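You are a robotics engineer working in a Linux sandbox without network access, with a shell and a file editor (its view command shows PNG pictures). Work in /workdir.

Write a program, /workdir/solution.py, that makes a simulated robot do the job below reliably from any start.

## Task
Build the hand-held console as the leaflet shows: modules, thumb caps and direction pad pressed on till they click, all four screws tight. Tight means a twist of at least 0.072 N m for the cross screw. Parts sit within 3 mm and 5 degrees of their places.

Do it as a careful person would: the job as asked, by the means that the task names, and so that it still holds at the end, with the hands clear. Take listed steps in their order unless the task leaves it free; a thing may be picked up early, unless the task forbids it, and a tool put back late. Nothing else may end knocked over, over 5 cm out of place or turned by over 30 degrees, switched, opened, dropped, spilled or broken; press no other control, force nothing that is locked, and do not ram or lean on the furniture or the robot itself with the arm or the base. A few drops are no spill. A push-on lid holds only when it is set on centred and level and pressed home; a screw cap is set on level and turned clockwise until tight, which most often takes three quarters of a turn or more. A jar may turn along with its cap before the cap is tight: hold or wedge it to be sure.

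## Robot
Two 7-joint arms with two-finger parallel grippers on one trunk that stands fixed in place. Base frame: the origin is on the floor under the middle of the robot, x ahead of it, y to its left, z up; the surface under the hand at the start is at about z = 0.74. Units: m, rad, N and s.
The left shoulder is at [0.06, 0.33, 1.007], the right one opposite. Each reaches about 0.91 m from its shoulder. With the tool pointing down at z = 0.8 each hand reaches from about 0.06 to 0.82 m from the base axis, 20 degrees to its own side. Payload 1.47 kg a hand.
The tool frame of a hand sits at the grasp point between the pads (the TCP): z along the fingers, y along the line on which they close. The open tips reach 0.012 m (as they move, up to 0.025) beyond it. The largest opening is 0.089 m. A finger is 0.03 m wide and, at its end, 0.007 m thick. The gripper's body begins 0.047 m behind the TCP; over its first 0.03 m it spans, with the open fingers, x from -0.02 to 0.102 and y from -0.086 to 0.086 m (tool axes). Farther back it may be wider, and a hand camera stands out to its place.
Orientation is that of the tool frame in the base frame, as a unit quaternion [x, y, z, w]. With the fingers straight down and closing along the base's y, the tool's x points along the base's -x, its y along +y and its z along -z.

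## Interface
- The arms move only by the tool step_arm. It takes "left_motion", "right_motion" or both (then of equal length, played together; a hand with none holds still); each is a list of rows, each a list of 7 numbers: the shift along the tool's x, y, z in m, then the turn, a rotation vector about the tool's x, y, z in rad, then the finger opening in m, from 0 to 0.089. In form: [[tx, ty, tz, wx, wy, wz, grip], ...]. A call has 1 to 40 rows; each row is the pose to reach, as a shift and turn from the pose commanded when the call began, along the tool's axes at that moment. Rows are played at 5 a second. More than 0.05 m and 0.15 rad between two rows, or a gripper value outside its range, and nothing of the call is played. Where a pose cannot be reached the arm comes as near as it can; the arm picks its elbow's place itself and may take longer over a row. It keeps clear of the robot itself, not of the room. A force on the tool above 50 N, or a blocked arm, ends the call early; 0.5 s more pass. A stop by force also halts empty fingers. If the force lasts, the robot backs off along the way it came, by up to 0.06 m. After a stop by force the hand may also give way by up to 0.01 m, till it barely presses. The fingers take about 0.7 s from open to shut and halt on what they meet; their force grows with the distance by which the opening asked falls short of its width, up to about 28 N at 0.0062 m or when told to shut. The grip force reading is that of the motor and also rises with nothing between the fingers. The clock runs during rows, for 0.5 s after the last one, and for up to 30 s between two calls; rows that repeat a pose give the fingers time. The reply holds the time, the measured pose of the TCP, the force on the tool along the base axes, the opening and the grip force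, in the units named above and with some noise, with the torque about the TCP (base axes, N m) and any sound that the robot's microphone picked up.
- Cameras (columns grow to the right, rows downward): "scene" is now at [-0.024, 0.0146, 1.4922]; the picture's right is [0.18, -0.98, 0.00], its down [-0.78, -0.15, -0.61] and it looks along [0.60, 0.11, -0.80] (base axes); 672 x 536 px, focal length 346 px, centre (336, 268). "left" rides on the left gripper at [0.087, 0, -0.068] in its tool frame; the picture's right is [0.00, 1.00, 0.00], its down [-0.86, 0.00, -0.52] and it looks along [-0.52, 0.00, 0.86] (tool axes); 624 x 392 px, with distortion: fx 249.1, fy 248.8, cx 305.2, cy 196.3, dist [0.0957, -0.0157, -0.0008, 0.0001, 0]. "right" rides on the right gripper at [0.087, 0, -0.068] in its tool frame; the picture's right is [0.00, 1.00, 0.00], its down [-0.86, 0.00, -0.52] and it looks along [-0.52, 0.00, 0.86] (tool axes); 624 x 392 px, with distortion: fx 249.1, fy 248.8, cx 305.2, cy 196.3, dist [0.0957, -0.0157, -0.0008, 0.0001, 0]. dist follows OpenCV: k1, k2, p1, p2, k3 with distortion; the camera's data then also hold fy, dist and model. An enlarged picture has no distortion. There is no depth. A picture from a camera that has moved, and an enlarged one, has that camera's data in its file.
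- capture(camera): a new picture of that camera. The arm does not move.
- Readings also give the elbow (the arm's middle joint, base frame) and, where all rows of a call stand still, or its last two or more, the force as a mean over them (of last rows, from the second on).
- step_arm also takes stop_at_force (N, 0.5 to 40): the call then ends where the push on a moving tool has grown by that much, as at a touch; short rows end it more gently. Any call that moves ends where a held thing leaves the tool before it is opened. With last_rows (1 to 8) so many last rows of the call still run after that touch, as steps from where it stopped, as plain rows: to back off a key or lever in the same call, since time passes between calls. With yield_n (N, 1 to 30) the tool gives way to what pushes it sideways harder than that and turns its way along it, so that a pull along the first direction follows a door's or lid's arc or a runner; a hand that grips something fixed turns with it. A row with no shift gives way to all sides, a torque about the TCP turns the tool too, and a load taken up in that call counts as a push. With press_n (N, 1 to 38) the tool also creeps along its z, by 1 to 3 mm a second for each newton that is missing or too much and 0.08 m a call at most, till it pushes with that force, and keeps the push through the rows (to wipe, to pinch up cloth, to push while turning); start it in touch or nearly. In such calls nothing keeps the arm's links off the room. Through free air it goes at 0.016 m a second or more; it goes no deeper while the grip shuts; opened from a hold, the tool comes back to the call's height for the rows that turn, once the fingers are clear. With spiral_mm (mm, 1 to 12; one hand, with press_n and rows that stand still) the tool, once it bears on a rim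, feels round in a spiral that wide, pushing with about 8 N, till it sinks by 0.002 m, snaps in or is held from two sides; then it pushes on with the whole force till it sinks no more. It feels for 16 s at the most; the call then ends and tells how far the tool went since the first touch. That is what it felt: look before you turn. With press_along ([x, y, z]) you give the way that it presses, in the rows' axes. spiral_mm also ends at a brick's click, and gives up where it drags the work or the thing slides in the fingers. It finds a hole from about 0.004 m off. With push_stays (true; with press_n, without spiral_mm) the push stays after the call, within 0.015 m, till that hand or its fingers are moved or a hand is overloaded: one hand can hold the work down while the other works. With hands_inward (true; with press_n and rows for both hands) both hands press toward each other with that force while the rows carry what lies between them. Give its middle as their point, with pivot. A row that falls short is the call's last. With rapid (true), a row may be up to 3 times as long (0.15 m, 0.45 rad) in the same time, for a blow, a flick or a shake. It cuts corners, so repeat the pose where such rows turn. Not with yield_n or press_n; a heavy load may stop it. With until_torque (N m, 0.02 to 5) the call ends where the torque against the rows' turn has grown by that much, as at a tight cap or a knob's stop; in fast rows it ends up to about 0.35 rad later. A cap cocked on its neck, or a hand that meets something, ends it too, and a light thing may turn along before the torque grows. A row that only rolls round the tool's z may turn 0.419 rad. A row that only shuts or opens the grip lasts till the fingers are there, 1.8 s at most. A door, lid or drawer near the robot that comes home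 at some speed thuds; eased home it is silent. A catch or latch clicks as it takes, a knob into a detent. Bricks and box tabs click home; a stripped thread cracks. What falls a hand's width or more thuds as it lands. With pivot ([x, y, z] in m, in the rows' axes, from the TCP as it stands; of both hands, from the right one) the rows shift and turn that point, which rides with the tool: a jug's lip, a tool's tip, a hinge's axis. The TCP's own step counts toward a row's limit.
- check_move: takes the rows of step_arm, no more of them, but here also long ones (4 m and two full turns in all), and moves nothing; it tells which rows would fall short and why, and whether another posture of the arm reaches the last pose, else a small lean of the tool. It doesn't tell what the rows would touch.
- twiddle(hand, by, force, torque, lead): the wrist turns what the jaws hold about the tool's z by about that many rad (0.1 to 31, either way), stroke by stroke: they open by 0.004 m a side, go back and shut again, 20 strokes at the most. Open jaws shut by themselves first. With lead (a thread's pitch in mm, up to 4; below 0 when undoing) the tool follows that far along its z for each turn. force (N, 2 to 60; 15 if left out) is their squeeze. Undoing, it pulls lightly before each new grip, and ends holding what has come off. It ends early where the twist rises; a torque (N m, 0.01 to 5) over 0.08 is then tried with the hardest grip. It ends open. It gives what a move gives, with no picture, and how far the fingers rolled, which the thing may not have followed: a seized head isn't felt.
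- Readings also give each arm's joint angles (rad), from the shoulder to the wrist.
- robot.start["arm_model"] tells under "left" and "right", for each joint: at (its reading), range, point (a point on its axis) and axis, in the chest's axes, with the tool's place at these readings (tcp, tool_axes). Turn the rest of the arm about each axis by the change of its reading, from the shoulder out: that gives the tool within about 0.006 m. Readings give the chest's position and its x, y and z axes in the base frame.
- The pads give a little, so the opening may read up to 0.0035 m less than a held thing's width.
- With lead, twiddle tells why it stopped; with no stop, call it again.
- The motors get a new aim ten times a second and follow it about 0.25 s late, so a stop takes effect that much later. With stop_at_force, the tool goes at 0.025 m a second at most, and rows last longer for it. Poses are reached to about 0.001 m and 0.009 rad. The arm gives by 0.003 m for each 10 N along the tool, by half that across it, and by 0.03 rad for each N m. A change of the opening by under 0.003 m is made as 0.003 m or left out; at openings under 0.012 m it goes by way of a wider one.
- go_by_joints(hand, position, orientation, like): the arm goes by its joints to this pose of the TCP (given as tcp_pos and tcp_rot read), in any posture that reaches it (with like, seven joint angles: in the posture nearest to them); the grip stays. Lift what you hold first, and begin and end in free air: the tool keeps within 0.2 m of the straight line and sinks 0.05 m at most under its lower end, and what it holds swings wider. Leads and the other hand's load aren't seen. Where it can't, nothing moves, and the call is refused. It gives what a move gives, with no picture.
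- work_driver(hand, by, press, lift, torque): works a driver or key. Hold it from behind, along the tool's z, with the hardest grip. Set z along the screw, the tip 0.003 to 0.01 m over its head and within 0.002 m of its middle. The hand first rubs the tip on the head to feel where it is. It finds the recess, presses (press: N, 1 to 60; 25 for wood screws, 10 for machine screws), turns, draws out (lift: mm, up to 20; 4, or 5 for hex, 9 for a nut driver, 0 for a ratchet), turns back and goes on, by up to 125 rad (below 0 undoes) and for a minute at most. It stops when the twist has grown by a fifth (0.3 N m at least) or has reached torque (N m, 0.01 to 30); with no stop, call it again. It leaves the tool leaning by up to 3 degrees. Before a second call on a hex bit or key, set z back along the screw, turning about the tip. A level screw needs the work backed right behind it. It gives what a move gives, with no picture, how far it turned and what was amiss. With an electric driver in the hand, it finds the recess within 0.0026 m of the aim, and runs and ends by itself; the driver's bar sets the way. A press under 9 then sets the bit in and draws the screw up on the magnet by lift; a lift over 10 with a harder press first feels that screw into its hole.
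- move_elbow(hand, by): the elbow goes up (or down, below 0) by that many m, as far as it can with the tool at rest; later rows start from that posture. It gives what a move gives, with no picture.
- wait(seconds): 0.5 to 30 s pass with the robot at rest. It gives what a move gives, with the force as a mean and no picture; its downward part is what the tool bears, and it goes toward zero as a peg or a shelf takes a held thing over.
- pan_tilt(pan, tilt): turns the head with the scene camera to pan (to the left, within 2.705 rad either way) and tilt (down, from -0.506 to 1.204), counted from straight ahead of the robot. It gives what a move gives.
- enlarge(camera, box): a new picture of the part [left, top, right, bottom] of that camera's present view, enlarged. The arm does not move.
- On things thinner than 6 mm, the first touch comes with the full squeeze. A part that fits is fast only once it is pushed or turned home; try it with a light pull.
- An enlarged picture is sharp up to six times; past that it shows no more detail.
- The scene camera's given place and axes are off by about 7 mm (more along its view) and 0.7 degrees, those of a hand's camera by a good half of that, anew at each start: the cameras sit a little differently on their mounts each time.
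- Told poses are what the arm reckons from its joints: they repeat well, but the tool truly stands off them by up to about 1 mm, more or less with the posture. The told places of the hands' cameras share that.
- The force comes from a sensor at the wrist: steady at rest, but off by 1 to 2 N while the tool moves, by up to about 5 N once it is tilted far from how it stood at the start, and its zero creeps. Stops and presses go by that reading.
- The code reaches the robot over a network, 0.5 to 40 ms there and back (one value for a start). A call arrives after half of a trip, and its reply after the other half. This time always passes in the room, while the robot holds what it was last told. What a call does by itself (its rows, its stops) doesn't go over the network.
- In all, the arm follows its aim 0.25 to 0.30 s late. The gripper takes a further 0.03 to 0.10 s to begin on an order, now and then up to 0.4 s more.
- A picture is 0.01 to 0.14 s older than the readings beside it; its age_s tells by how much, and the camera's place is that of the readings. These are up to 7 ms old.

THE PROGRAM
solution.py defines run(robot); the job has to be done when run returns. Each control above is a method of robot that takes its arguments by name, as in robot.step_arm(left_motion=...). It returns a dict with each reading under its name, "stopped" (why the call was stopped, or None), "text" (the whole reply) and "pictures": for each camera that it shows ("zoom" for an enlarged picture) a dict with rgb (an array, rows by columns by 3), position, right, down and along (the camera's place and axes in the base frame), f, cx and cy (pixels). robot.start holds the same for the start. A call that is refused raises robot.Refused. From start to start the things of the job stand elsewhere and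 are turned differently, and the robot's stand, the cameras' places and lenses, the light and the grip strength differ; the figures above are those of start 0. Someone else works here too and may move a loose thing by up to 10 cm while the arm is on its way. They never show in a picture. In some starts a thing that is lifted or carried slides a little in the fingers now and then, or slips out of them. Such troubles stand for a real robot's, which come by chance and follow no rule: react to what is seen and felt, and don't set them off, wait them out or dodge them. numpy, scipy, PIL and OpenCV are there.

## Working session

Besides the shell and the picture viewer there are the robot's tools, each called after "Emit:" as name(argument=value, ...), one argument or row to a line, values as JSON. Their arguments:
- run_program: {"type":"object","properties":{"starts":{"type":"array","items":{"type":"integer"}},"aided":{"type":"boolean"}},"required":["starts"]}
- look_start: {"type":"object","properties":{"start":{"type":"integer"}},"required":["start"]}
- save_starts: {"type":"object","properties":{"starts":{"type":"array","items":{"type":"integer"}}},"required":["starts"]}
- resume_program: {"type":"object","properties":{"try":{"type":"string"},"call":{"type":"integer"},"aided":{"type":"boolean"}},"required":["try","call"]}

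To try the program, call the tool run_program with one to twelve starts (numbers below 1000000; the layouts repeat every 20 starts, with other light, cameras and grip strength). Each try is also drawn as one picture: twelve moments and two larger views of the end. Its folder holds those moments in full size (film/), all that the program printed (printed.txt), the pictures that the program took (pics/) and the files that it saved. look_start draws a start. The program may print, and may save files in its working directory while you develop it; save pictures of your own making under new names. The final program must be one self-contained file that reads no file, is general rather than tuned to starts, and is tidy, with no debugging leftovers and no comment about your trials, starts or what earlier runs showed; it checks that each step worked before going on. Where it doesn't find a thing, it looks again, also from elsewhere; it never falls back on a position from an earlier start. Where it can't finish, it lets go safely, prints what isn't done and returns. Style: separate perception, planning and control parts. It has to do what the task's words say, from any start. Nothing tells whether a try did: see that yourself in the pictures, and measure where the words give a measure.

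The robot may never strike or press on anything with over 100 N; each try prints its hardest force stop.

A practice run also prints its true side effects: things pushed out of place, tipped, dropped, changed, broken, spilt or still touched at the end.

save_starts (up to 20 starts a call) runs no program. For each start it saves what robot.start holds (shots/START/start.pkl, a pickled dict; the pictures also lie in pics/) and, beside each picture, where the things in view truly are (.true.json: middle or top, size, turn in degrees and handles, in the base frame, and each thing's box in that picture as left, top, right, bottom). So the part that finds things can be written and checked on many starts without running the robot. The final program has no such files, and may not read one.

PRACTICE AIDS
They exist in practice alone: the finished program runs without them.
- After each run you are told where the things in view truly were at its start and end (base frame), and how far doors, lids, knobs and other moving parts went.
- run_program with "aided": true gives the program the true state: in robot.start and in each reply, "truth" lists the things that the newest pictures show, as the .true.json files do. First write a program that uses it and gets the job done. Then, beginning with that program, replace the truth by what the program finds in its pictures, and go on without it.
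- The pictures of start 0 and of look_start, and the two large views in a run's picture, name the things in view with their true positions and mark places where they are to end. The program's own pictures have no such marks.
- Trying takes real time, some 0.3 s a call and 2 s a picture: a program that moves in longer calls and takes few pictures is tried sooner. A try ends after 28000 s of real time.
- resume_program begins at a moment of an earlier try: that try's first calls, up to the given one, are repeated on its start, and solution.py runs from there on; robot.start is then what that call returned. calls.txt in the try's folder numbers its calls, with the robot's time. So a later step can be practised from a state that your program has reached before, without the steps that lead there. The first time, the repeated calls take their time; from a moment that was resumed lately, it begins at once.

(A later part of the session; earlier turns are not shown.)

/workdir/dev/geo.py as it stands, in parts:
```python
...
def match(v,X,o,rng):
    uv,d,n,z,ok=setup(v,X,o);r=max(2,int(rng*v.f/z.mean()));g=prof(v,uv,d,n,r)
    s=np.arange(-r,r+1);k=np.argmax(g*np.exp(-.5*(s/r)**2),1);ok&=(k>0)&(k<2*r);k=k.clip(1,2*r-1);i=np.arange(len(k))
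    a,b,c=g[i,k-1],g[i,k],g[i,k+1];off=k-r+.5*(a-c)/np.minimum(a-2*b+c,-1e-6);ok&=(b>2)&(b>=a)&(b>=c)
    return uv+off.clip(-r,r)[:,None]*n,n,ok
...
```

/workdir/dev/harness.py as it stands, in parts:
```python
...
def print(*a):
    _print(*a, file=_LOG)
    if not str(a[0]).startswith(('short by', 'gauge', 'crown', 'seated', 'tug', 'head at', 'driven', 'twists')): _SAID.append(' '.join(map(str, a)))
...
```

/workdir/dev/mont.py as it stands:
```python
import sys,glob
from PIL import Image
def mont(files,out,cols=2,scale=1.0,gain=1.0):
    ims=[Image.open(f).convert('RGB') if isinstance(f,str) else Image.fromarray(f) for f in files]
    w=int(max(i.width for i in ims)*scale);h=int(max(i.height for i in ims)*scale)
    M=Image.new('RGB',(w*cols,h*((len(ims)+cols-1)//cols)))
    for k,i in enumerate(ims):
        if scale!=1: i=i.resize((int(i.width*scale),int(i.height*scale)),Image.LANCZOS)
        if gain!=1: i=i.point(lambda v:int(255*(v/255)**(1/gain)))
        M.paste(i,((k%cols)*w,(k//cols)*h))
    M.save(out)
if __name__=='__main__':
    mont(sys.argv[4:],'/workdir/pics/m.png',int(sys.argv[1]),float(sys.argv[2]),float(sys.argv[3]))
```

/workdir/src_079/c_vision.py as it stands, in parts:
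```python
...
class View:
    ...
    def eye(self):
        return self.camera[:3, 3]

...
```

```bash
cd /workdir && cat > /tmp/b3.py <<'EOF'
import json,re,sys,glob,numpy as np,pickle
from scipy.spatial.transform import Rotation
np.set_printoptions(precision=1,suppress=True,linewidth=200,floatmode='fixed')
L=np.arctan2(0.5175,0.8557)
C=np.eye(4); C[:3,:3]=(Rotation.from_euler('y',-L)*Rotation.from_euler('z',np.pi/2)).as_matrix(); C[:3,3]=[.087,0,-.068]
def data(run):
    log=open(run+'/log.txt').read().split('\n')
    pos={}; mounts={}; side=None; ck0=None
    for l in log:
        m=re.match(r'\s+#(\d+) t\d+ r\S+ (\w+) (\w) .* p \[([^\]]*)\]',l)
        if m: pos[int(m[1])]=(m[3],np.array(m[4].split(),float)); side=m[3]
        m=re.match(r'\s+mount \[([^\]]*)\]',l)
        if m: mounts[side]=np.array(m[1].split(),float)
        m=re.match(r'CHECKPOINT 0 call (\d+)',l)
        if m: ck0=int(m[1])
    fits=pickle.load(open(run+'/fits.pkl','rb')); seen=set(); out={'l':[], 'r':[]}
    for f in fits:
        n,p,_,_=f[4][-1]
        ks=[k for k in pos if k<n]
        if not ks: continue
        k=max(ks)
        if k in seen: continue
        seen.add(k); side,r=pos[k]
        T=np.eye(4); T[:3,:3]=Rotation.from_matrix(np.c_[p['right'],p['down'],p['along']]).as_matrix(); T[:3,3]=p['position']
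        tool=T@np.linalg.inv(C); b=tool[:3,3]*1e3-r
        if np.linalg.norm(b)<12: out[side].append((n,b,T[:3,2]))
    return out,mounts,ck0
def solve(rows):
    A=np.vstack([np.c_[np.eye(3),a] for _,b,a in rows]); y=np.concatenate([b for _,b,a in rows])
    x=np.linalg.lstsq(A,y,rcond=None)[0]; return x,np.std(A@x-y)
for run in sorted(glob.glob('runs/07[1368]_*')+glob.glob('runs/080_*')):
    try: d,m,ck0=data(run)
    except Exception as e: print(run,e); continue
    s=run[5:]
    for side in 'lr':
        if len(d[side])<4: continue
        x,r=solve(d[side]); xc,_=solve([q for q in d[side] if q[0]<=ck0])
        s+=' | %s mz %5.1f all b%s s%4.1f r%.1f cal s%4.1f'%(side,m[side][2],x[:3],x[3],r,xc[3])
    print(s)
EOF
python3 /tmp/b3.py
```

```text
071_start100 | l mz   3.3 all b[ 1.0 -0.6  0.4] s 0.6 r0.3 cal s 0.4 | r mz   6.0 all b[-0.6 -0.8 -0.8] s 0.5 r0.2 cal s 0.2
071_start101 | l mz   3.7 all b[-0.5 -1.2  0.4] s 0.6 r0.3 cal s 0.3 | r mz   0.9 all b[-0.9  0.3 -0.9] s 0.6 r0.2 cal s 0.7
071_start102 | l mz  -5.3 all b[-1.3 -0.6  0.4] s 0.5 r0.2 cal s 0.2 | r mz   0.9 all b[-0.7  0.9 -0.8] s 0.6 r0.2 cal s 0.8
071_start103 | l mz   7.2 all b[ 0.5 -0.9  0.5] s 0.7 r0.2 cal s 0.9 | r mz  -5.4 all b[-0.8 -0.3 -0.8] s 0.4 r0.2 cal s 0.7
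071_start104 | l mz  12.2 all b[-1.1 -0.1  0.3] s 0.5 r0.2 cal s 0.8 | r mz  -3.8 all b[ 0.0  1.1 -2.4] s-1.0 r0.5 cal s-0.2
071_start105 | l mz   0.7 all b[-1.0  0.7  0.4] s 0.5 r0.2 cal s 0.0 | r mz  -4.1 all b[ 0.3  0.6 -0.5] s 0.7 r0.3 cal s 0.6
071_start106 | l mz   0.6 all b[0.3 1.1 0.4] s 0.6 r0.2 cal s 0.6 | r mz   0.5 all b[ 0.7 -0.3 -0.5] s 0.6 r0.2 cal s 1.2
071_start107 | l mz  -0.9 all b[ 0.9 -0.9  0.4] s 0.6 r0.2 cal s 0.5 | r mz   5.2 all b[-0.7 -0.9 -0.8] s 0.5 r0.2 cal s 0.8
071_start108 | l mz  -6.1 all b[ 0.4 -1.3  0.5] s 0.6 r0.2 cal s 0.7 | r mz   3.7 all b[-1.0 -0.5 -0.7] s 0.6 r0.2 cal s 0.6
071_start109 | l mz   5.6 all b[0.8 1.1 0.4] s 0.5 r0.2 cal s 0.8 | r mz  -2.5 all b[ 0.8 -0.5 -0.7] s 0.6 r0.2 cal s 0.7
071_start110 | l mz   2.5 all b[0.2 1.6 0.6] s 0.7 r0.2 cal s 0.8 | r mz  -1.4 all b[ 1.0 -0.1 -0.8] s 0.6 r0.2 cal s 0.6
071_start111 | l mz   2.1 all b[1.1 0.2 0.3] s 0.6 r0.2 cal s 0.9 | r mz  -2.1 all b[ 0.2 -1.0 -0.6] s 0.6 r0.2 cal s 0.4
073_start112 | l mz  -4.2 all b[ 0.2 -1.4  0.4] s 0.6 r0.2 cal s 0.6 | r mz  -8.0 all b[-0.9 -0.3 -0.8] s 0.6 r0.2 cal s 0.7
073_start113 | l mz  -1.0 all b[ 0.7 -1.0  0.5] s 0.7 r0.2 cal s 0.7 | r mz   4.1 all b[-0.7 -0.3 -0.8] s 0.5 r0.2 cal s 0.8
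073_start114 | l mz   3.2 all b[1.2 0.1 0.4] s 0.6 r0.2 cal s 0.7 | r mz   6.6 all b[ 0.2 -1.0 -0.7] s 0.5 r0.2 cal s 1.0
073_start115 | l mz  -1.0 all b[-1.4  0.7  0.5] s 0.6 r0.2 cal s 0.7 | r mz   3.0 all b[ 0.4  0.9 -0.8] s 0.5 r0.2 cal s 0.7
073_start116 | l mz  -1.7 all b[-0.6  0.9  0.4] s 0.5 r0.2 cal s 0.7 | r mz  -4.2 all b[ 0.5  0.3 -0.5] s 0.5 r0.2 cal s 1.1
073_start117 | l mz  -3.3 all b[-0.9  1.2  0.6] s 0.7 r0.2 cal s 1.1 | r mz  -2.6 all b[ 0.9  0.7 -1.6] s-0.1 r0.3 cal s-0.2
073_start118 | l mz   7.9 all b[-1.0  0.4  0.4] s 0.6 r0.2 cal s 0.5 | r mz   3.6 all b[ 0.1  0.6 -0.5] s 0.6 r0.2 cal s 0.5
073_start119 | l mz   2.9 all b[-1.4  0.6  0.4] s 0.6 r0.2 cal s 0.8 | r mz  -4.4 all b[ 0.2  1.0 -0.7] s 0.7 r0.2 cal s 0.7
073_start120 | l mz  -2.2 all b[-1.4  0.3  0.4] s 0.5 r0.2 cal s 0.9 | r mz   1.4 all b[-0.1  1.0 -0.5] s 0.6 r0.2 cal s 0.9
073_start121 | l mz   2.6 all b[ 0.9 -0.9  0.4] s 0.6 r0.2 cal s 0.5 | r mz  -0.0 all b[-0.7 -0.7 -0.7] s 0.6 r0.2 cal s 0.6
073_start122 | l mz   3.2 all b[1.0 1.2 0.4] s 0.6 r0.2 cal s 0.7 | r mz   4.6 all b[ 0.8 -0.8 -0.8] s 0.6 r0.2 cal s 1.0
073_start123 | l mz  -2.2 all b[ 0.9 -0.6  0.5] s 0.7 r0.2 cal s 0.6 | r mz   0.3 all b[-0.5 -0.8 -0.6] s 0.6 r0.2 cal s 0.9
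076_start124 | l mz  -3.4 all b[-0.3 -1.2  0.3] s 0.5 r0.2 cal s 0.6 | r mz  -3.9 all b[-0.9  0.1 -0.6] s 0.7 r0.2 cal s 0.7
076_start125 | l mz  -2.9 all b[-1.1 -0.4  0.4] s 0.6 r0.2 cal s 0.7 | r mz  -5.1 all b[-0.4  0.8 -0.6] s 0.7 r0.2 cal s 0.8
076_start126 | l mz  -0.0 all b[0.2 1.2 0.4] s 0.6 r0.2 cal s 1.0 | r mz  -6.5 all b[ 0.8 -0.2 -0.5] s 0.7 r0.2 cal s 0.8
076_start127 | l mz  -1.4 all b[-0.7 -1.2  0.4] s 0.6 r0.2 cal s 0.9 | r mz   2.3 all b[-0.9  0.4 -0.9] s 0.5 r0.2 cal s 0.3
076_start128 | l mz   1.7 all b[-0.3  1.6  0.5] s 0.6 r0.2 cal s 0.6 | r mz  11.4 all b[ 1.2  0.4 -0.8] s 0.6 r0.2 cal s 0.8
076_start129 | l mz   0.5 all b[0.3 1.3 0.4] s 0.6 r0.2 cal s 0.7 | r mz  -2.9 all b[ 1.0 -0.5 -0.8] s 0.6 r0.2 cal s 0.9
076_start130 | l mz   0.4 all b[ 0.6 -1.1  0.5] s 0.7 r0.2 cal s 0.8 | r mz   1.0 all b[-0.8 -0.6 -0.6] s 0.6 r0.2 cal s 0.8
076_start131 | l mz  -6.8 all b[ 0.5 -1.3  0.5] s 0.7 r0.2 cal s 0.6 | r mz   5.3 all b[-1.0 -0.4 -0.8] s 0.6 r0.2 cal s 0.8
076_start132 | l mz   6.0 all b[0.4 1.0 0.4] s 0.6 r0.2 cal s 0.9 | r mz -11.4 all b[ 0.7 -0.4 -0.4] s 1.8 r0.2 cal s 1.8
076_start133 | l mz   4.8 all b[-0.9  0.5  0.5] s 0.8 r0.2 cal s 0.8 | r mz   2.5 all b[ 0.5  0.5 -0.3] s 0.8 r0.2 cal s 0.7
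076_start134 | l mz   4.6 all b[ 0.2 -1.5  0.5] s 0.7 r0.2 cal s 0.7 | r mz   2.2 all b[-1.1 -0.6 -0.6] s 0.6 r0.2 cal s 0.9
076_start135 | l mz   3.4 all b[-0.9 -0.5  0.4] s 0.6 r0.2 cal s 0.9 | r mz   7.6 all b[-0.6  0.7 -0.6] s 0.6 r0.2 cal s 0.5
078_start136 | l mz   9.3 all b[0.3 1.3 0.4] s 0.5 r0.2 cal s 0.9 | r mz   8.7 all b[ 0.8 -0.3 -0.6] s 0.7 r0.2 cal s 0.8
078_start137 | l mz  -5.2 all b[-0.9  0.5  0.5] s 0.7 r0.2 cal s 0.7 | r mz  -0.9 all b[ 0.2  0.7 -0.5] s 0.6 r0.2 cal s 0.7
078_start138 | l mz  -2.4 all b[ 0.8 -0.7  0.4] s 0.7 r0.2 cal s 0.6 | r mz   3.2 all b[-0.5 -0.7 -0.6] s 0.5 r0.2 cal s 0.4
078_start139 | l mz  -7.4 all b[ 1.0 -0.0  0.2] s 0.5 r0.2 cal s 0.7 | r mz  -1.1 all b[ 0.1 -0.9 -0.3] s 0.8 r0.2 cal s 0.3
078_start140 | l mz   0.6 all b[-1.2 -0.7  0.4] s 0.6 r0.2 cal s 0.6 | r mz   2.8 all b[-0.8  0.8 -0.8] s 0.6 r0.2 cal s 0.7
078_start141 | l mz  -4.3 all b[-0.4 -1.1  0.4] s 0.7 r0.2 cal s 0.8 | r mz   3.1 all b[-0.8  0.4 -0.7] s 0.7 r0.2 cal s 0.5
078_start142 | l mz  -5.8 all b[-1.3 -0.5  0.3] s 0.5 r0.2 cal s 0.7 | r mz  -5.6 all b[-0.6  0.7 -0.6] s 0.6 r0.2 cal s-0.1
078_start143 | l mz  -0.4 all b[-0.8 -0.6  0.4] s 0.6 r0.2 cal s 0.5 | r mz   0.9 all b[-0.6  0.4 -0.7] s 0.4 r0.2 cal s 0.9
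078_start144 | l mz  -2.7 all b[-1.5  0.6  0.5] s 0.6 r0.2 cal s 0.7 | r mz   4.4 all b[ 0.2  0.9 -0.7] s 0.6 r0.2 cal s 0.8
078_start145 | l mz  -7.1 all b[0.9 0.7 0.5] s 0.8 r0.2 cal s 0.8 | r mz  -2.0 all b[ 0.5 -0.8 -0.6] s 0.6 r0.2 cal s 0.6
078_start146 | l mz -11.0 all b[-0.4  1.3  0.5] s 1.9 r0.2 cal s 1.9 | r mz  -4.4 all b[ 0.9  0.2 -0.6] s 0.7 r0.2 cal s 0.5
078_start147 | l mz  -2.9 all b[ 0.9 -0.3  0.3] s 0.5 r0.2 cal s 0.9 | r mz  -4.0 all b[-0.3 -1.0 -0.5] s 0.6 r0.2 cal s 1.2
080_start149 | l mz   1.0 all b[-0.9  0.9  0.6] s 0.9 r0.2 cal s 0.9 | r mz -15.1 all b[ 0.5  0.5 -0.4] s 6.3 r0.2 cal s 6.1
080_start158 | l mz -12.4 all b[0.3 1.1 0.5] s 3.2 r0.2 cal s 3.2 | r mz   7.9 all b[ 0.8 -0.0 -2.6] s-1.2 r0.4 cal s-0.5
```

```bash
cd /workdir && sed -n 228,470p src/e_planning.py
```

```text
        first, second = (points[contact].mean(axis=0) * [1, 0, 1] for contact in met)
        width, bite = faces[1] - faces[0], min(inside[contact].max() for contact in met)
        skew = np.linalg.norm(first - second) / max(width, 1 * MM)
        if 4 * MM < width < WIDE_OPEN - 0.008 and skew < 0.9:
            cost = (max(4 * skew, 14 * skew - 4) + 50 * np.linalg.norm(first + second)
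                    + 300 * max(0.0, 5 * MM - bite) + 5 * abs(edge))
            yield cost, (edge, np.mean(faces), depth), width, bite


def either_way(x, y, tips, yaw, width, play=12, leans=(0,), edge=9, risk=0.0):
    """A grip with the camera on one side or the other. A leaning one takes the part near the lower finger corner."""
    return [Grip(x, y, tips, yaw + turn, width, play, -edge * np.sign(lean), lean, risk=risk)
            for turn in (0, np.pi) for lean in leans]


def looking_at(point, distance, yaw, slant=0.0):
    """The tool's pose at which the camera has the point a little above the middle of its picture.

    Without a slant the camera is right over the point; with one it stands off to the tool's x.
    """
    rot = turn_z(yaw) @ DOWN @ turn_y(CAMERA_LEAN - 0.17 - slant)
    sight = (rot @ CAMERA)[:3, :3] @ [0, -np.sin(0.17), np.cos(0.17)]
    return frame(rot[:3, :3], np.asarray(point) - distance * sight - rot[:3, :3] @ CAMERA[:3, 3])


def spread_out(poses, count):
    """Some of the poses, as differently turned as can be."""
    turns = Rotation.from_matrix([pose[:3, :3] for pose in poses])
    axes = np.array([pose[:3, 2] for pose in poses])
    nearest, chosen = np.full(len(poses), np.inf), [0]
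    while len(chosen) < min(count, len(poses)):
        last = chosen[-1]
        other = (turns * turns[last].inv()).magnitude() + np.linalg.norm(axes - axes[last], axis=1)
        nearest = np.minimum(nearest, other)
        chosen.append(int(np.argmax(nearest)))
    return [poses[k] for k in chosen]


def free_places(survey, room, size, margin, yaws):
    """Level poses at which a thing of this size stands on bare bench, with the room left round each."""
    places = np.stack(np.meshgrid(np.arange(0.28, 0.68, 0.008), np.arange(-0.3, 0.45, 0.008)), axis=-1).reshape(-1, 2)
    radius = min(size[1] / 2, 0.014)
    xs, ys = (np.linspace(radius - s / 2, s / 2 - radius, int(s / 0.012) + 1) for s in size[:2])
    spots = np.array([(x, y, 0) for x in xs for y in ys])
    for yaw in yaws:
        spare = room[survey.plan.cells(places[:, None] + apply(turn_z(yaw), spots)[:, :2])].min(axis=1) - radius
        yield yaw, places[spare > margin], spare[spare > margin]


def relay_places(survey, shape, pose, shoulders):
    """Free places for a part that both hands reach, the best first."""
    room = survey.room(without=[(shape, pose)])
    found = []
    for yaw, places, spare in free_places(survey, room, shape.size, 0.012, np.radians(np.arange(0, 180, 30))):
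        reach = np.linalg.norm(places[:, None] - np.array(shoulders)[:, :2], axis=2)
        cost = (10 * np.clip(np.maximum(reach - 0.58, 0.36 - reach), 0, None).sum(axis=1)
                + 30 * np.clip(0.045 - spare, 0, None) + 0.5 * np.linalg.norm(places - pose[:2, 3], axis=1)
                + 20 * np.clip(survey.front_edge() + 0.06 + shape.radius / 2 - places[:, 0], 0, None))
        if len(places):
            found += [(cost.min(), flat(*places[np.argmin(cost)], survey.height, yaw + turn)) for turn in (0, np.pi)]
    return sorted(found, key=lambda entry: entry[0])


def work_spot(survey, seen_at, shoulders):
    """Where the back shell is best built on: within reach of the nearer hand for sure, and of both if possible."""
    room = survey.room(without=[(BACK, seen_at)])
    near, far = sorted(shoulders, key=lambda shoulder: np.linalg.norm(shoulder - seen_at[:3, 3]))
    best = np.inf, seen_at
    here = [(yaw_of(seen_at), seen_at[None, :2, 3], np.array([0.03]))]
    options = free_places(survey, room, BACK.size, 0.012, yaw_of(seen_at) + np.radians(np.arange(-90, 90, 10)))
    for moved, (yaw, places, spare) in enumerate(itertools.chain(here, options)):
        if not len(places):
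            continue
        corners, ends = (places[:, None] + apply(turn_z(yaw), points)[:, :2]
                         for points in (corners_of(BACK)[::2], [(-0.086, 0, 0), (0.086, 0, 0)]))
        first, second = np.linalg.norm(corners - near[:2], axis=2), np.linalg.norm(ends - far[:2], axis=2)
        cost = (40 * np.clip(np.maximum(first - 0.68, 0.29 - first), 0, None).max(axis=1)
                + np.clip(15 * np.maximum(second - 0.65, 0.33 - second).max(axis=1), 0, 0.9) + 0.5 * second.max(axis=1)
                + 20 * np.clip(survey.front_edge() + 0.05 - corners[..., 0].min(axis=1), 0, None)
                + 30 * np.clip(0.032 - spare, 0, None) + 0.05 * abs(wrap(yaw - yaw_of(seen_at))) + 0.1 * bool(moved))
        if cost.min() < best[0]:
            best = cost.min(), flat(*places[np.argmin(cost)], seen_at[2, 3], yaw)
    return best[1]


# ======================================================================== planning: the steps of the leaflet

QUARTER = np.pi / 2
LEANS = (0, 0.3, -0.3, 0.6, -0.6)


class Step:
    """One part and its seat in the console.

    `guide` is the fitted part that the seat belongs to, `entry` the height over the seat at which the part
    first meets it, and `slack` the height up to which a part that has come to rest counts as gone in. A part that
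    clicks home has a `crown`, the point on its top where it may be pressed, and the `forces` that it takes while
    it is held. A `snug` one has to be felt into its sockets.
    """

    def __init__(self, shape, seat, guide, grips, entry, slack=2.0, crown=None, forces=(), snug=False):
        self.shape, self.seat, self.guide, self.grips = shape, shift(*np.array(seat) * MM), guide, grips
        self.entry, self.slack, self.forces, self.snug = entry * MM, slack * MM, forces, snug
        self.crown = None if crown is None else np.array(crown) * MM

    def seats(self):
        """The poses in the console that the part may be brought to."""
        return [seat @ inverse(self.shape.own) for seat in equivalents(self.shape.body, self.seat, 24)]


def two_ways(tips, along_y, along_x, **slants):
    return either_way(0, 0, tips, 0, along_y, **slants) + either_way(0, 0, tips, QUARTER, along_x, **slants)


def screw_grips(leans, turns=(0,), skews=(0,)):
    """Grips on a lying screw's head, near a finger corner. Fingers that come askew turn the screw as they close."""
    grips = []
    for turn, skew, lean in itertools.product(turns, skews, leans):
        tips, edge = (-0.2, 3 / np.tan(2 * lean) - 14.5 * np.sign(lean)) if lean else (0.9, -11.5)
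        grips += [Grip(0, 0, tips, turn + skew, 9, 10 - 16 * abs(roll) + 4 * abs(skew), edge, lean, roll,
                       axle=4.7, risk=2 * abs(skew), shortfall=6.6 if lean else 3.6)
                  for roll in ((0,) if skew else (0, 0.12, -0.12))]
    return grips


END_TO_END = [Grip(-3, 0, 0.9, side * QUARTER + skew, 13, 9, edge, risk=2.5 + 2 * abs(skew), shortfall=6.6)
              for side in (-1, 1) for skew in np.arange(-3, 4) * 0.12 for edge in (-12.7, 12.7)]
ROLLS = (0, 0.15, -0.15, 0.27, -0.27, 0.38, -0.38)
BY_THE_NECK = [Grip(15, 0, 2 - 3 * abs(roll), 0, 28.5, 10.5 - 10 * abs(roll), roll=roll, axle=12.3) for roll in ROLLS]
BY_THE_SHAFT = [Grip(x, 0, 1.7 - 3 * abs(roll), yaw, 6, 8, lean=lean, roll=roll, axle=11.3 + x / 15.5, risk=1 - x / 30)
                for x in (-22, -45) for yaw in (0, np.pi) for roll in ROLLS
                for lean in (0, 0.3, -0.3) if not (lean and roll)]
BY_THE_FINS = [Grip(0, 0, 7.6, yaw, 20, bearing=True) for yaw in (0, np.pi)]
BY_THE_CAPACITORS = [Grip(-0.7, 3, 8.1, yaw, 6.9, bearing=True) for yaw in (0, np.pi)]
BOARD_STEP = Step(BOARD, (0, 4, 13), BACK, either_way(86, -16, 15, QUARTER, 28.6), 7)
INNER_STEPS = [
    *(Step(SPEAKER, (x, -31, 3), BACK, [Grip(0, 0, 3.8, 0, 28)], 4) for x in (-57.5, 57.5)),
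    Step(BATTERY, (0, 7, 3), BACK, two_ways(3.8, 36, 60), 4),
    BOARD_STEP,
    Step(AMPLIFIER, (33.15, 4, 15.8), BOARD, BY_THE_CAPACITORS, 6, 3.5, (0, 0, 14.4), (18, 26, 34), True),
    Step(PROCESSOR, (-23.75, 4, 15.8), BOARD, BY_THE_FINS, 6, 3.5, (0, 0, 14.6), (18, 26, 34), True),
    Step(SCREEN, (0, 4, 31.5), BOARD, either_way(0, 0, 1, 0, 58), 5),
    Step(FRONT, (0, 0, 14), BACK, either_way(0, -39, 21.5, 0, 32, 16), 26, 4.5),
]
SCREW_STEPS = [Step(LYING_SCREW, (x, y, 48.2), FRONT, screw_grips([0]), 3.3, 1.3) for x, y in SCREW_HOLES]
OUTER_STEPS = [
    Step(PAD, (-86, -12, 35.3), FRONT, [Grip(0, 0, 9, 0, 27)], 7, 3.5, (0, 0, 14), (10, 19)),
    *(Step(CAP, (x, 23, 36), FRONT, [Grip(0, 0, 10.5, 0, 19)], 9, 4, (0, 0, 15), (6, 11)) for x in (-86, 86)),
]
LOOSE_GRIPS = {
    BACK: either_way(0, -53.5, 4.5, 0, 3, 20) + either_way(0, 53.5, 4.5, 0, 3, 14),
    SPEAKER: [Grip(0, 0, 1.5, 0, 28, edge=-9 * np.sign(lean), lean=lean) for lean in LEANS],
    BATTERY: two_ways(1.5, 36, 60, leans=LEANS),
    BOARD: [grip for yaw in (QUARTER, QUARTER - 0.7, QUARTER + 0.7)
            for grip in either_way(86, -16, 15, yaw, 28.6, leans=LEANS, edge=4)]
    + [grip for x, y in SCREEN_POSTS for yaw in (0, QUARTER)
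       for grip in either_way(x, y, 10.5, yaw, 9, leans=LEANS, risk=1.0)],
    AMPLIFIER: two_ways(1.5, 34, 24, leans=LEANS),
    PROCESSOR: two_ways(1.5, 40, 40, leans=LEANS),
    SCREEN: either_way(0, 0, 1, 0, 58, leans=LEANS, edge=13),
    FRONT: either_way(0, -39, 12, 0, 32, 16, leans=LEANS) + either_way(0, 43, 12, 0, 24, 16, leans=LEANS),
    PAD: [Grip(0, 0, 6, 0, 27, edge=-9 * np.sign(lean), lean=lean) for lean in LEANS],
    CAP: [Grip(0, 0, 6, 0, 19, edge=-9 * np.sign(lean), lean=lean) for lean in LEANS],
    LYING_SCREW: screw_grips(LEANS + (0.8, -0.8), (0, np.pi), (0, 0.45, -0.45, 0.85, -0.85)) + END_TO_END,
    LYING_DRIVER: BY_THE_NECK + BY_THE_SHAFT,
}
PLATE = 42 * MM
BUTTON_TOPS = [np.array((x, y, 32)) * MM for x, y in BUTTONS]
FROM_BEHIND = shift(z=74.5 * MM) @ turn_x(np.pi)
HANDLE_WIDTH = 32 * MM


def tip_of(load):
    """The held screwdriver's tip in the tool frame."""
    return apply(load.hold @ LYING_DRIVER.own, (0, 0, DRIVER_TIP))


class Console:
    """Where the console stands and what has been fitted so far."""

    def __init__(self):
        self.pose = None
        self.fitted = []

    def blockers(self, but=None):
        return [(shape.solids, self.pose @ seat) for shape, seat in self.fitted if shape is not but]

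    def seat_of(self, part):
        return next(seat for shape, seat in self.fitted if shape is part)

    def pose_of(self, part):
        return self.pose @ self.seat_of(part)

    def gap(self, points):
        """How far the points are from the console and from all that stands out of it."""
        outline = np.array([box(0, 0, 0.24, 0.11, 0, 0.051)])
        return np.inf if self.pose is None else float(clearances(points, outline, self.pose).min())

    def beneath(self, pose, margin=0.0):
        """Whether the console stands under this place, or within the margin of it."""
        return self.gap([(*pose[:2, 3], BENCH + 0.025)]) < margin

    def clearances(self, points):
        """How far each point is from the fitted parts."""
        if self.gap(points) > 0.01:
            return np.full(len(points), 0.01)
        return np.min([np.full(len(points), 0.01)]
                      + [clearances(points, *blocker) for blocker in self.blockers()], axis=0)

    def hides(self, part, pose, eye):
        """The share of a loose part that the console hides from the eye."""
        if not self.beneath(pose, 0.07):
            return 0.0
        points = apply(pose, part.walls[::len(part.walls) // 40 | 1]) + 2 * MM * UP
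        return float(np.any([hidden(points, eye, *blocker) for blocker in self.blockers()], axis=0).mean())

    def admits(self, part, pose, play):
        """Whether a loose part can lie at this pose: not sunk into anything, and not a fitted look-alike."""
        points, middle = apply(pose, part.walls[::len(part.walls) // 90 | 1]), apply(pose, part.middle)
        taken = [apply(self.pose @ seat, spot) for shape, seat in self.fitted
                 for spot in [shape.middle] * (shape is part.body) + BUTTON_TOPS * (shape is BOARD and part is SCREW)]
        return (all(np.linalg.norm(spot - middle) > 0.008 for spot in taken)
                and points[:, 2].min() > BENCH - 3 * MM - play
                and np.mean(self.clearances(points) < -play) < 0.15)

    def leaves_be(self, part, pose):
        """Whether a part at this pose lies as it was laid out: level, and on the bench or on its trestles."""
        return near_level(part, pose) and pose[2, 3] < BENCH + part.rests.max() + 5 * MM and not self.beneath(pose)

    def remove(self, step):
        self.fitted = [(shape, seat) for shape, seat in self.fitted if not np.allclose(seat, step.seat)]

    def top_shell(self):
        return FRONT if any(shape is FRONT for shape, _ in self.fitted) else BACK

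    def correct(self, part, seen_at):
        self.pose = seen_at @ inverse(self.seat_of(part))


class Way:
    """A way to move a part: by which hand and grip, from which of its like poses, to where and at what cost."""

    def __init__(self, cost=np.inf, hand=None, grip=None, start=None, goal=None):
```

```bash
cd /workdir && cat runs/079_start158/printed.txt | cut -c1-150; wc -l runs/079_start158/calls.txt; tail -75 runs/079_start158/calls.txt | awk '{printf "%s:%s:%s  ", $1,$2,substr($4,1,4)}'; echo; ls runs/079_start158/pics/*.png | tail -24 | xargs -n1 basename | tr '\n' ' '
```

```text
setback: the speaker slipped out of the fingers
setback: the speaker slipped out of the fingers
setback: the fingers did not close on the screen
setback: the fingers did not close on the screen
setback: the fingers did not close on the screen
setback: the screen slipped out of the fingers
setback: the screen slipped out of the fingers
setback: the hand met something on its way down
setback: the hand met something on its way down
setback: the hand met something on its way down
setback: the hand met something on its way down
setback: the hand met something on its way down
setback: the hand met something on its way down
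setback: the hand met something on its way down
Not done: fit the screen; fit the front shell; fit the screw; fit the screw; fit the screw; fit the screw; tighten a screw; tighten a screw; tighten a
1305 runs/079_start158/calls.txt
1231:1407.5:step  1232:1407.6:enla  1233:1407.8:enla  1234:1409.4:go_b  1235:1411.5:go_b  1236:1413.2:go_b  1237:1414.6:go_b  1238:1415.6:step  1239:1416.6:pan_  1240:1416.7:capt  1241:1416.7:enla  1242:1416.7:enla  1243:1416.7:enla  1244:1416.8:enla  1245:1416.8:enla  1246:1416.8:enla  1247:1416.9:enla  1248:1416.9:enla  1249:1422.3:go_b  1250:1424.2:go_b  1251:1425.4:step  1252:1425.4:enla  1253:1425.4:enla  1254:1426.3:step  1255:1428.1:step  1256:1430.3:step  1257:1432.3:step  1258:1433.8:step  1259:1434.6:step  1260:1438.2:go_b  1261:1439.4:step  1262:1439.4:enla  1263:1439.4:enla  1264:1441.0:step  1265:1441.8:step  1266:1441.8:enla  1267:1441.8:enla  1268:1443.0:step  1269:1443.0:enla  1270:1443.0:enla  1271:1446.3:go_b  1272:1447.3:step  1273:1447.3:enla  1274:1447.5:enla  1275:1449.0:go_b  1276:1451.2:go_b  1277:1452.8:go_b  1278:1454.4:go_b  1279:1456.2:step  1280:1457.2:pan_  1281:1457.2:capt  1282:1457.3:enla  1283:1457.3:enla  1284:1457.3:enla  1285:1457.3:enla  1286:1457.4:enla  1287:1457.4:enla  1288:1457.4:enla  1289:1457.5:enla  1290:1462.1:go_b  1291:1464.1:go_b  1292:1465.5:step  1293:1465.5:enla  1294:1465.5:enla  1295:1466.4:step  1296:1467.4:step  1297:1469.5:step  1298:1470.6:step  1299:1472.2:step  1300:1473.0:step  1301:1475.2:go_b  1302:1476.6:go_b  1303:1478.1:go_b  1304:1479.4:go_b  1305:1481.2:step  
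935_zoom.png 936_zoom.png 945_zoom.png 946_zoom.png 950_zoom.png 951_zoom.png 952_zoom.png 957_scene.png 958_zoom.png 959_zoom.png 960_zoom.png 961_zoom.png 962_zoom.png 963_zoom.png 964_zoom.png 965_zoom.png 969_zoom.png 970_zoom.png 974_zoom.png 975_zoom.png 985_zoom.png 986_zoom.png 997_zoom.png 998_zoom.png 
```

```bash
cd /workdir && sed -n 470,640p src/e_planning.py
```

```text
    def __init__(self, cost=np.inf, hand=None, grip=None, start=None, goal=None):
        self.cost, self.hand, self.grip, self.start, self.goal = cost, hand, grip, start, goal


def cheapest(ways):
    return min(ways, key=lambda way: way.cost, default=Way())


class Planner:
    """Chooses hands, grips and places to look from."""

    def __init__(self, hands, room, console):
        self.hands, self.room, self.console = hands, room, console
        self.failed_grasps = []

    def viewpoint(self, point, distance, hands):
        """A hand and a pose from which its camera looks down on the point."""
        ways = []
        for hand in hands:
            outward = np.arctan2(*(point - hand.arm.shoulder)[1::-1])
            far = 3 * np.linalg.norm(point - hand.arm.shoulder) + 0.2 * hand.parked + 2 * (hand.load is None)
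            for turn, slant in itertools.product((0, -0.7, 0.7, -1.5, 1.5, 3), (0, -0.3, 0.3, -0.6)):
                pose = hand.raised(looking_at(point, distance, outward + turn, slant))
                if self.room.admits(pose, WIDE_OPEN):
                    ways.append(Way(hand.arm.strain(pose) + far + 2 * abs(slant) + 0.05 * abs(turn), hand, goal=pose))
                    if ways[-1].cost < far + 0.25:
                        break
        return cheapest(ways)

    def calibration_poses(self, hand, pose):
        """Poses from which the hand's camera sees a shell from many sides."""
        poses = [hand.raised(looking_at(apply(pose, (x, 0, 0)), distance, yaw, slant))
                 for x, distance, slant in ((0, 0.2, 0), (0.04, 0.21, 0.37), (-0.04, 0.21, 0.37), (0, 0.24, -0.35))
                 for yaw in np.radians([0, 45, -45, 90, -90, 135, -135, 180])]
        poses = [p for p in poses if self.room.admits(p, WIDE_OPEN) and hand.arm.strain(p) < 1.5]
        return sorted(spread_out(poses, 7), key=lambda p: hand.arm.solve(p)[6]) if poses else []

    def first_within_reach(self, hand, poses):
        """The first of the poses that the hand can take over the things on the bench, or else the last."""
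        poses = [hand.raised(pose) for pose in poses]
        return next((p for p in poses if self.room.admits(p, hand.opening) and hand.arm.strain(p) < 3), poses[-1])

    def tool_cost(self, hand, tool, grip):
        crowding = max(self.room.crowding(tool, grip.opening), 0.006 - self.console.gap(apply(tool, BODY)))
        cost = np.inf if crowding > 0.008 else hand.arm.strain(tool)
        return cost if np.isinf(cost) else 600 * crowding + max(cost, hand.arm.strain(shift(z=0.07) @ tool))

    def cramp(self, tool, opening):
        """The cost of fingers that come too near to the parts of the console."""
        fingers = apply(tool, finger_points(opening)) + 1.5 * MM * UP
        return 1000 * max(0.0, 2 * MM - self.console.clearances(fingers).min())

    def odd_grips(self, shape, pose):
        """For each approach to a fallen part, the best grips for which the fingers find room."""
        def free(grip):
            tool = pose @ grip.tool
            fingers = apply(tool, finger_points(grip.opening))
            floor = BENCH + (7.5 * MM if self.console.gap(fingers) < -2 * MM else 0.5 * MM)
            return (fingers[:, 2].min() > floor and self.room.admits(tool, grip.opening)
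                    and self.console.clearances(np.r_[fingers, fingers - 0.02 * tool[:3, 2]]).min() > 1 * MM)
        grips = []
        for axes in approaches(shape, pose, self.console.pose[:3, :2].T if self.console.beneath(pose, 0.04) else []):
            local = inverse(pose) @ axes
            ways = [(local @ shift(*place) @ shift(z=-finger_reach(width)), width, width + play, bite, cost + risk)
                    for cost, place, width, bite in pinches(apply(inverse(local), shape.walls))
                    for play, risk in ((0.012, 0), (0.006, 0.4))]
            least = np.inf
            for headroom in (OVER_PARTS, OVER_BARE):
                ranked = sorted((OddGrip(shape, *way, headroom) for way in ways), key=lambda grip: grip.cost)
                grip = next(filter(free, (grip for grip in ranked if grip.cost < least - 0.3)), None)
                if grip is None:
                    break
                grips.append(grip)
                least = grip.cost
        return sorted(grips, key=lambda grip: grip.cost)

    def pick_cost(self, hand, shape, pose, grip, clutter):
        tool = pose @ grip.tool
        lowest = apply(tool, finger_points(grip.opening))[:, 2].min() - BENCH
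        cost = np.inf if lowest < -5 * MM else self.tool_cost(hand, tool, grip) + grip.cost
        if np.isfinite(cost):
            eye = (shift(z=0.025) @ tool @ CAMERA)[:3, 3]
            cost += self.cramp(tool, grip.opening) + 6 * self.console.hides(shape, pose, eye)
        if clutter is not None and lowest < 0.02:
            cost += 200 * max(0.0, clutter.share(apply(pose, grip.footprint())) - 0.004)
        tried = [apart(tool, failed) < 0.015 and abs(tool[:3, 1] @ failed[:3, 1]) > 0.9
                 for failed in self.failed_grasps]
        return cost + 2 * sum(tried)

    def seat_cost(self, hand, seat, grip):
        return self.tool_cost(hand, seat @ grip.tool, grip) + self.cramp(seat @ grip.tool, grip.width + RELEASE)

    def bench_cost(self, hand, place, grip):
        return self.tool_cost(hand, place @ grip.rest @ grip.tool, grip)

    def choose(self, found, goals, grips, cost_there, hands=None):
        """The cheapest way from where the part lies to one of the goals, which come with a cost each."""
        ways = []
        for hand, grip in itertools.product(hands or self.hands, grips):
            starts = [found.pose] if isinstance(grip, OddGrip) else equivalents(found.shape, found.pose)
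            here = cheapest(Way(self.pick_cost(hand, found.shape, pose, grip, found.clutter), start=pose)
                            for pose in starts)
            if here.cost < cheapest(ways).cost:
                there = cheapest(Way(cost + cost_there(hand, goal, grip), goal=goal) for cost, goal in goals)
                ways.append(Way(here.cost + there.cost + 0.1 * hand.parked, hand, grip, here.start, there.goal))
        return cheapest(ways)

    def to_seat(self, step, found):
        seats = [(0, self.console.pose @ seat) for seat in step.seats()]
        return self.choose(found, seats, step.grips, self.seat_cost) if near_level(found.shape, found.pose) else Way()

    def loose_grips(self, found):
        """The grips by which the part can be moved to another place on the bench."""
        shape, pose = found.shape, found.pose
        lies_free = self.console.leaves_be(shape, pose) and not self.console.beneath(pose, shape.radius + 0.02)
        if shape.radius > 0.04 or lies_free:
            return LOOSE_GRIPS[shape]
        return LOOSE_GRIPS[shape] * near_level(shape, pose) + self.odd_grips(shape, pose)

    def bench_goals(self, shape, pose, survey):
        """Free places for the part that both hands reach, each with a cost."""
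        places = relay_places(survey, shape, pose, [hand.arm.shoulder for hand in self.hands])
        if shape.period == 0 and places:
            return [(places[0][0], place) for place in equivalents(shape, places[0][1])]
        return places

    def to_relay(self, step, found, survey):
        """The way to a free place on the bench from which the part is easily fitted."""
        goals = [(cost + self.to_seat(step, Found(found.shape, place)).cost, place)
                 for cost, place in self.bench_goals(found.shape, found.pose, survey)]
        return self.choose(found, [goal for goal in goals if np.isfinite(goal[0])], self.loose_grips(found),
                           self.bench_cost)

    def aside(self, hand, survey):
        """Where the hand can lay down what it holds."""
        load = hand.load
        way = cheapest(Way(cost + self.bench_cost(hand, place, load.grip), goal=place)
                       for cost, place in self.bench_goals(load.shape, load.source, survey))
        return load.source if np.isinf(way.cost) else way.goal

    def upright(self, hand, point, tip):
        """The tool's pose, pointing down, that has the tip of what it holds at the point."""
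        outward = np.arctan2(*(point - hand.arm.shoulder)[1::-1])
        poses = [flat(*point, outward + turn) @ DOWN @ shift(*-tip) for turn in (0, 0.8, -0.8)]
        return cheapest(Way(hand.arm.strain(pose), goal=pose) for pose in poses)

    def driving_hand(self):
        """The hand that best reaches all four screws with the screwdriver."""
        tip = apply(inverse(FROM_BEHIND), (0, 0, DRIVER_TIP))
        points = [apply(self.console.pose @ step.seat, (0, 0, 0.03)) for step in SCREW_STEPS]
        return cheapest(Way(sum(min(50, self.upright(hand, point, tip).cost) for point in points)
                            - 2 * np.sign(hand.arm.shoulder[1]), hand) for hand in self.hands).hand

    def meeting(self, side_hand, rear_hand, beside):
        """Where the screwdriver is passed between the hand at its neck and the one behind it."""
        ways = []
        toward = np.sign(rear_hand.arm.shoulder[1])
        for x, y, turn, rise, spin in itertools.product((0.4, 0.48), (-0.07, 0, 0.07), (0, 0.4, -0.4),
                                                        (0.7, 1.0), (0, 0.5, -0.5)):
            pose = flat(x, y, BENCH + 0.19, toward * QUARTER + turn) @ turn_y(QUARTER - rise) @ turn_z(spin)
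            cost = sum(hand.arm.strain(pose @ tool @ shift(z=-back))
                       for hand, tool in ((side_hand, beside), (rear_hand, FROM_BEHIND)) for back in (0, 0.1))
            ways.append(Way(cost + abs(spin) + abs(turn), goal=pose))
        return cheapest(ways).goal
```

```bash
cd /workdir && f=$(ls runs/079_start158/pics/*.png | sort -V | tail -19 | grep -v scene); echo $f | xargs -n1 basename | tr '\n' ' '; set -- $f; python3 dev/mont.py 3 0.7 1 $1 $2 $3 $4 $5 $6 $7 $8 ${17} ${18} runs/079_start158/film/$(ls runs/079_start158/film | tail -1)
```

```text
1316_zoom.png 1317_zoom.png 1320_zoom.png 1321_zoom.png 1323_zoom.png 1324_zoom.png 1327_zoom.png 1328_zoom.png 1336_zoom.png 1337_zoom.png 1338_zoom.png 1339_zoom.png 1340_zoom.png 1341_zoom.png 1342_zoom.png 1343_zoom.png 1347_zoom.png 1348_zoom.png 
```

View /workdir/pics/m.png

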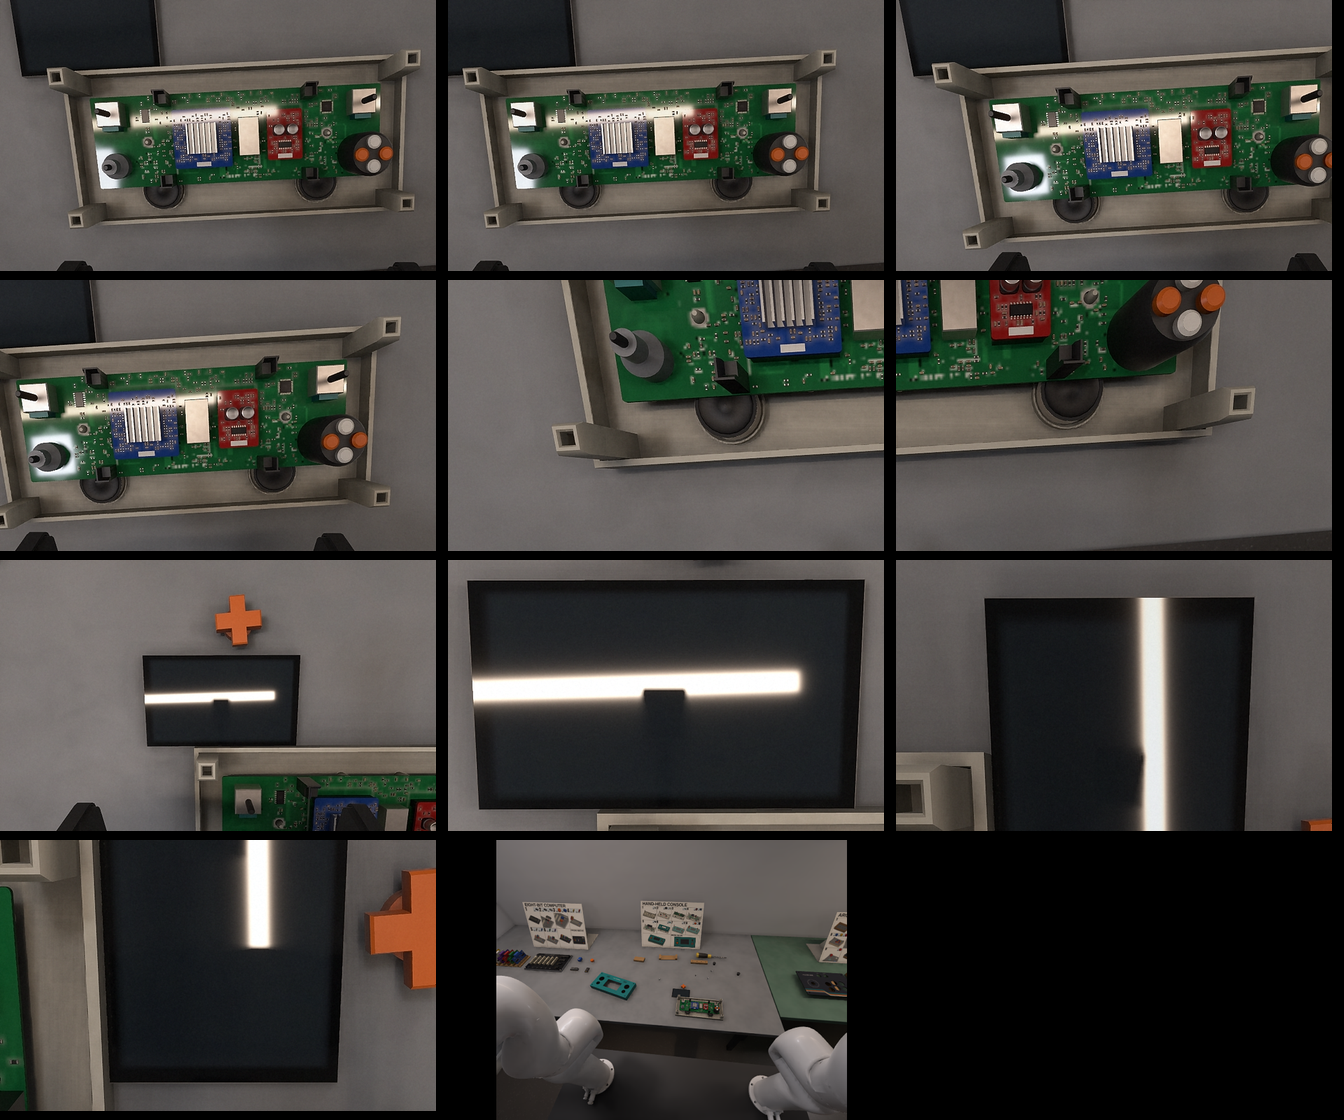

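```bash
cd /workdir
cat > /tmp/b4.py <<'EOF'
exec(open('/tmp/b3.py').read().split('for run in sorted')[0])
res={'l':[],'r':[]}
for run in sorted(glob.glob('runs/07[1368]_*')+glob.glob('runs/080_*')):
    d,m,ck0=data(run)
    log=open(run+'/log.txt').read()
    cal=[int(x) for x in re.findall(r'fit back shell \[(?:\d+, )*(\d+)\]',log)]
    for side in 'lr':
        rows=[q for q in d[side] if q[0] in cal]
        A=np.vstack([np.c_[np.eye(3),a] for _,b,a in rows]); y=np.concatenate([b for _,b,a in rows])
        s0=np.linalg.lstsq(A,y,rcond=None)[0][3]
        s1=np.linalg.lstsq(np.r_[A,0.25*np.eye(3,4)],np.r_[y,0,0,0],rcond=None)[0][3]
        res[side].append((m[side][2],len(rows),s0,s1))
for side in 'lr':
    a=np.array(res[side]); n=a[a[:,0]>-9.5]
    print(side,'n',a[:,1].min(),'plain',n[:,2].mean(),n[:,2].std(),n[:,2].max(),'prior',n[:,3].mean(),n[:,3].std(),n[:,3].min(),n[:,3].max()); print(a[a[:,0]<=-9.5])
EOF
python3 /tmp/b4.py; grep -n "CAMERA\b" src/*.py; grep -n "^SCREEN" -A14 src/b_models.py
```

```text
l n 7.0 plain 0.6536265467709924 0.19719011975677075 1.039928116540274 prior 0.6302368789782178 0.18741985963747548 0.09455290224096058 1.0054509883594056
[[-11.0   9.0   1.9   1.9]
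 [-12.4   9.0   3.2   3.2]]
r n 7.0 plain 0.6202330934079173 0.33817688877732127 1.1928919866227492 prior 0.6779304913435326 0.31152666789526356 -0.35691013120127313 1.205239832799332
[[-11.4   7.0   1.8   1.9]
 [-15.1   7.0   6.1   6.2]]
src/e_planning.py:7:CAMERA = shift(0.087, 0, -0.068) @ turn_y(-CAMERA_LEAN) @ turn_z(np.pi / 2)
src/e_planning.py:249:    sight = (rot @ CAMERA)[:3, :3] @ [0, -np.sin(0.17), np.cos(0.17)]
src/e_planning.py:250:    return frame(rot[:3, :3], np.asarray(point) - distance * sight - rot[:3, :3] @ CAMERA[:3, 3])
src/e_planning.py:551:            eye = (shift(z=0.025) @ tool @ CAMERA)[:3, 3]
src/f_control.py:110:        pictures = self.camera.pictures(self.pose @ CAMERA @ self.mount, points, pixel, most)
src/f_control.py:114:        tool = views[0].told @ inverse(CAMERA)
src/g_job.py:531:        sight = tip - CAMERA[:3, 3]
137:SCREEN_POSTS = list(itertools.product((-47.5, 47.5), (-26.5, 26.5)))
138-BUTTONS = [(86, -8.4), (86, -23.6), (78.4, -16), (93.6, -16)]
139-
140-BACK = Shape(
141-    "back shell", (240, 110, 39),
142-    outline_rect(0, 0, 240.2, 110.1, 14) + outline_rect(0, 0, 234.1, 104.1, 13.8)
143-    + both_sides(lambda x, y: outline_rect(x, y, 5.2, 5.2, 39.1, weight=2), CORNERS)
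144-    + both_sides(lambda x, y: outline_circle(x, y, 6.85, 13), STUDS)
145-    + both_sides(lambda x, y: outline_circle(x, y, 32, 6.6, weight=0.3), [(57.5, -31)])
146-    + outline_rect(0, 7, 64.6, 40, 7, weight=0.3),
147-    [box(0, 0, 240, 110, 0, 3), box(0, -53.5, 240, 3, 0, 14), box(0, 53.5, 240, 3, 0, 14),
148-     box(-118.5, 0, 3, 110, 0, 14), box(118.5, 0, 3, 110, 0, 14)]
149-    + both_sides(lambda x, y: [box(x, y, 12, 12, 0, 39)], CORNERS)
150-    + both_sides(lambda x, y: [cylinder(x, y, 7, 0, 13)], STUDS + [(64, 4)]),
151-    tint="pale")
--
183:SCREEN = Shape(
184-    "screen", (100, 58, 6),
185-    outline_rect(0, 0, 99.2, 57.4, 6.1) + outline_rect(0, 0, 99.8, 58, 0, OUTWARD, 0.5),
186-    [box(0, 0, 100, 58, 0, 6)], period=np.pi, tint="dark", rests=(14, 0))
187-
188-BATTERY = Shape(
189-    "battery", (60, 36, 9.4),
190-    outline_rect(0, 0, 58, 34.8, 9.4) + outline_rect(0, 0, 59.9, 36, 0, OUTWARD, 0.5)
191-    + outline_line((-21.6, -17), (-21.6, 17), 9.4, weight=0.5) + outline_rect(0, 0, 59.9, 36, 0, LOW),
192-    [box(0, 0, 60, 36, 0, 9)], tint="yellow")
193-
194-SPEAKER = Turned(
195-    "speaker", (28, 28, 8.6),
196-    outline_circle(0, 0, 27.9, 8.6) + outline_circle(0, 0, 24.8, 8.6, weight=0.5)
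197-    + outline_circle(0, 0, 27.9, 0.8, LOW),
```

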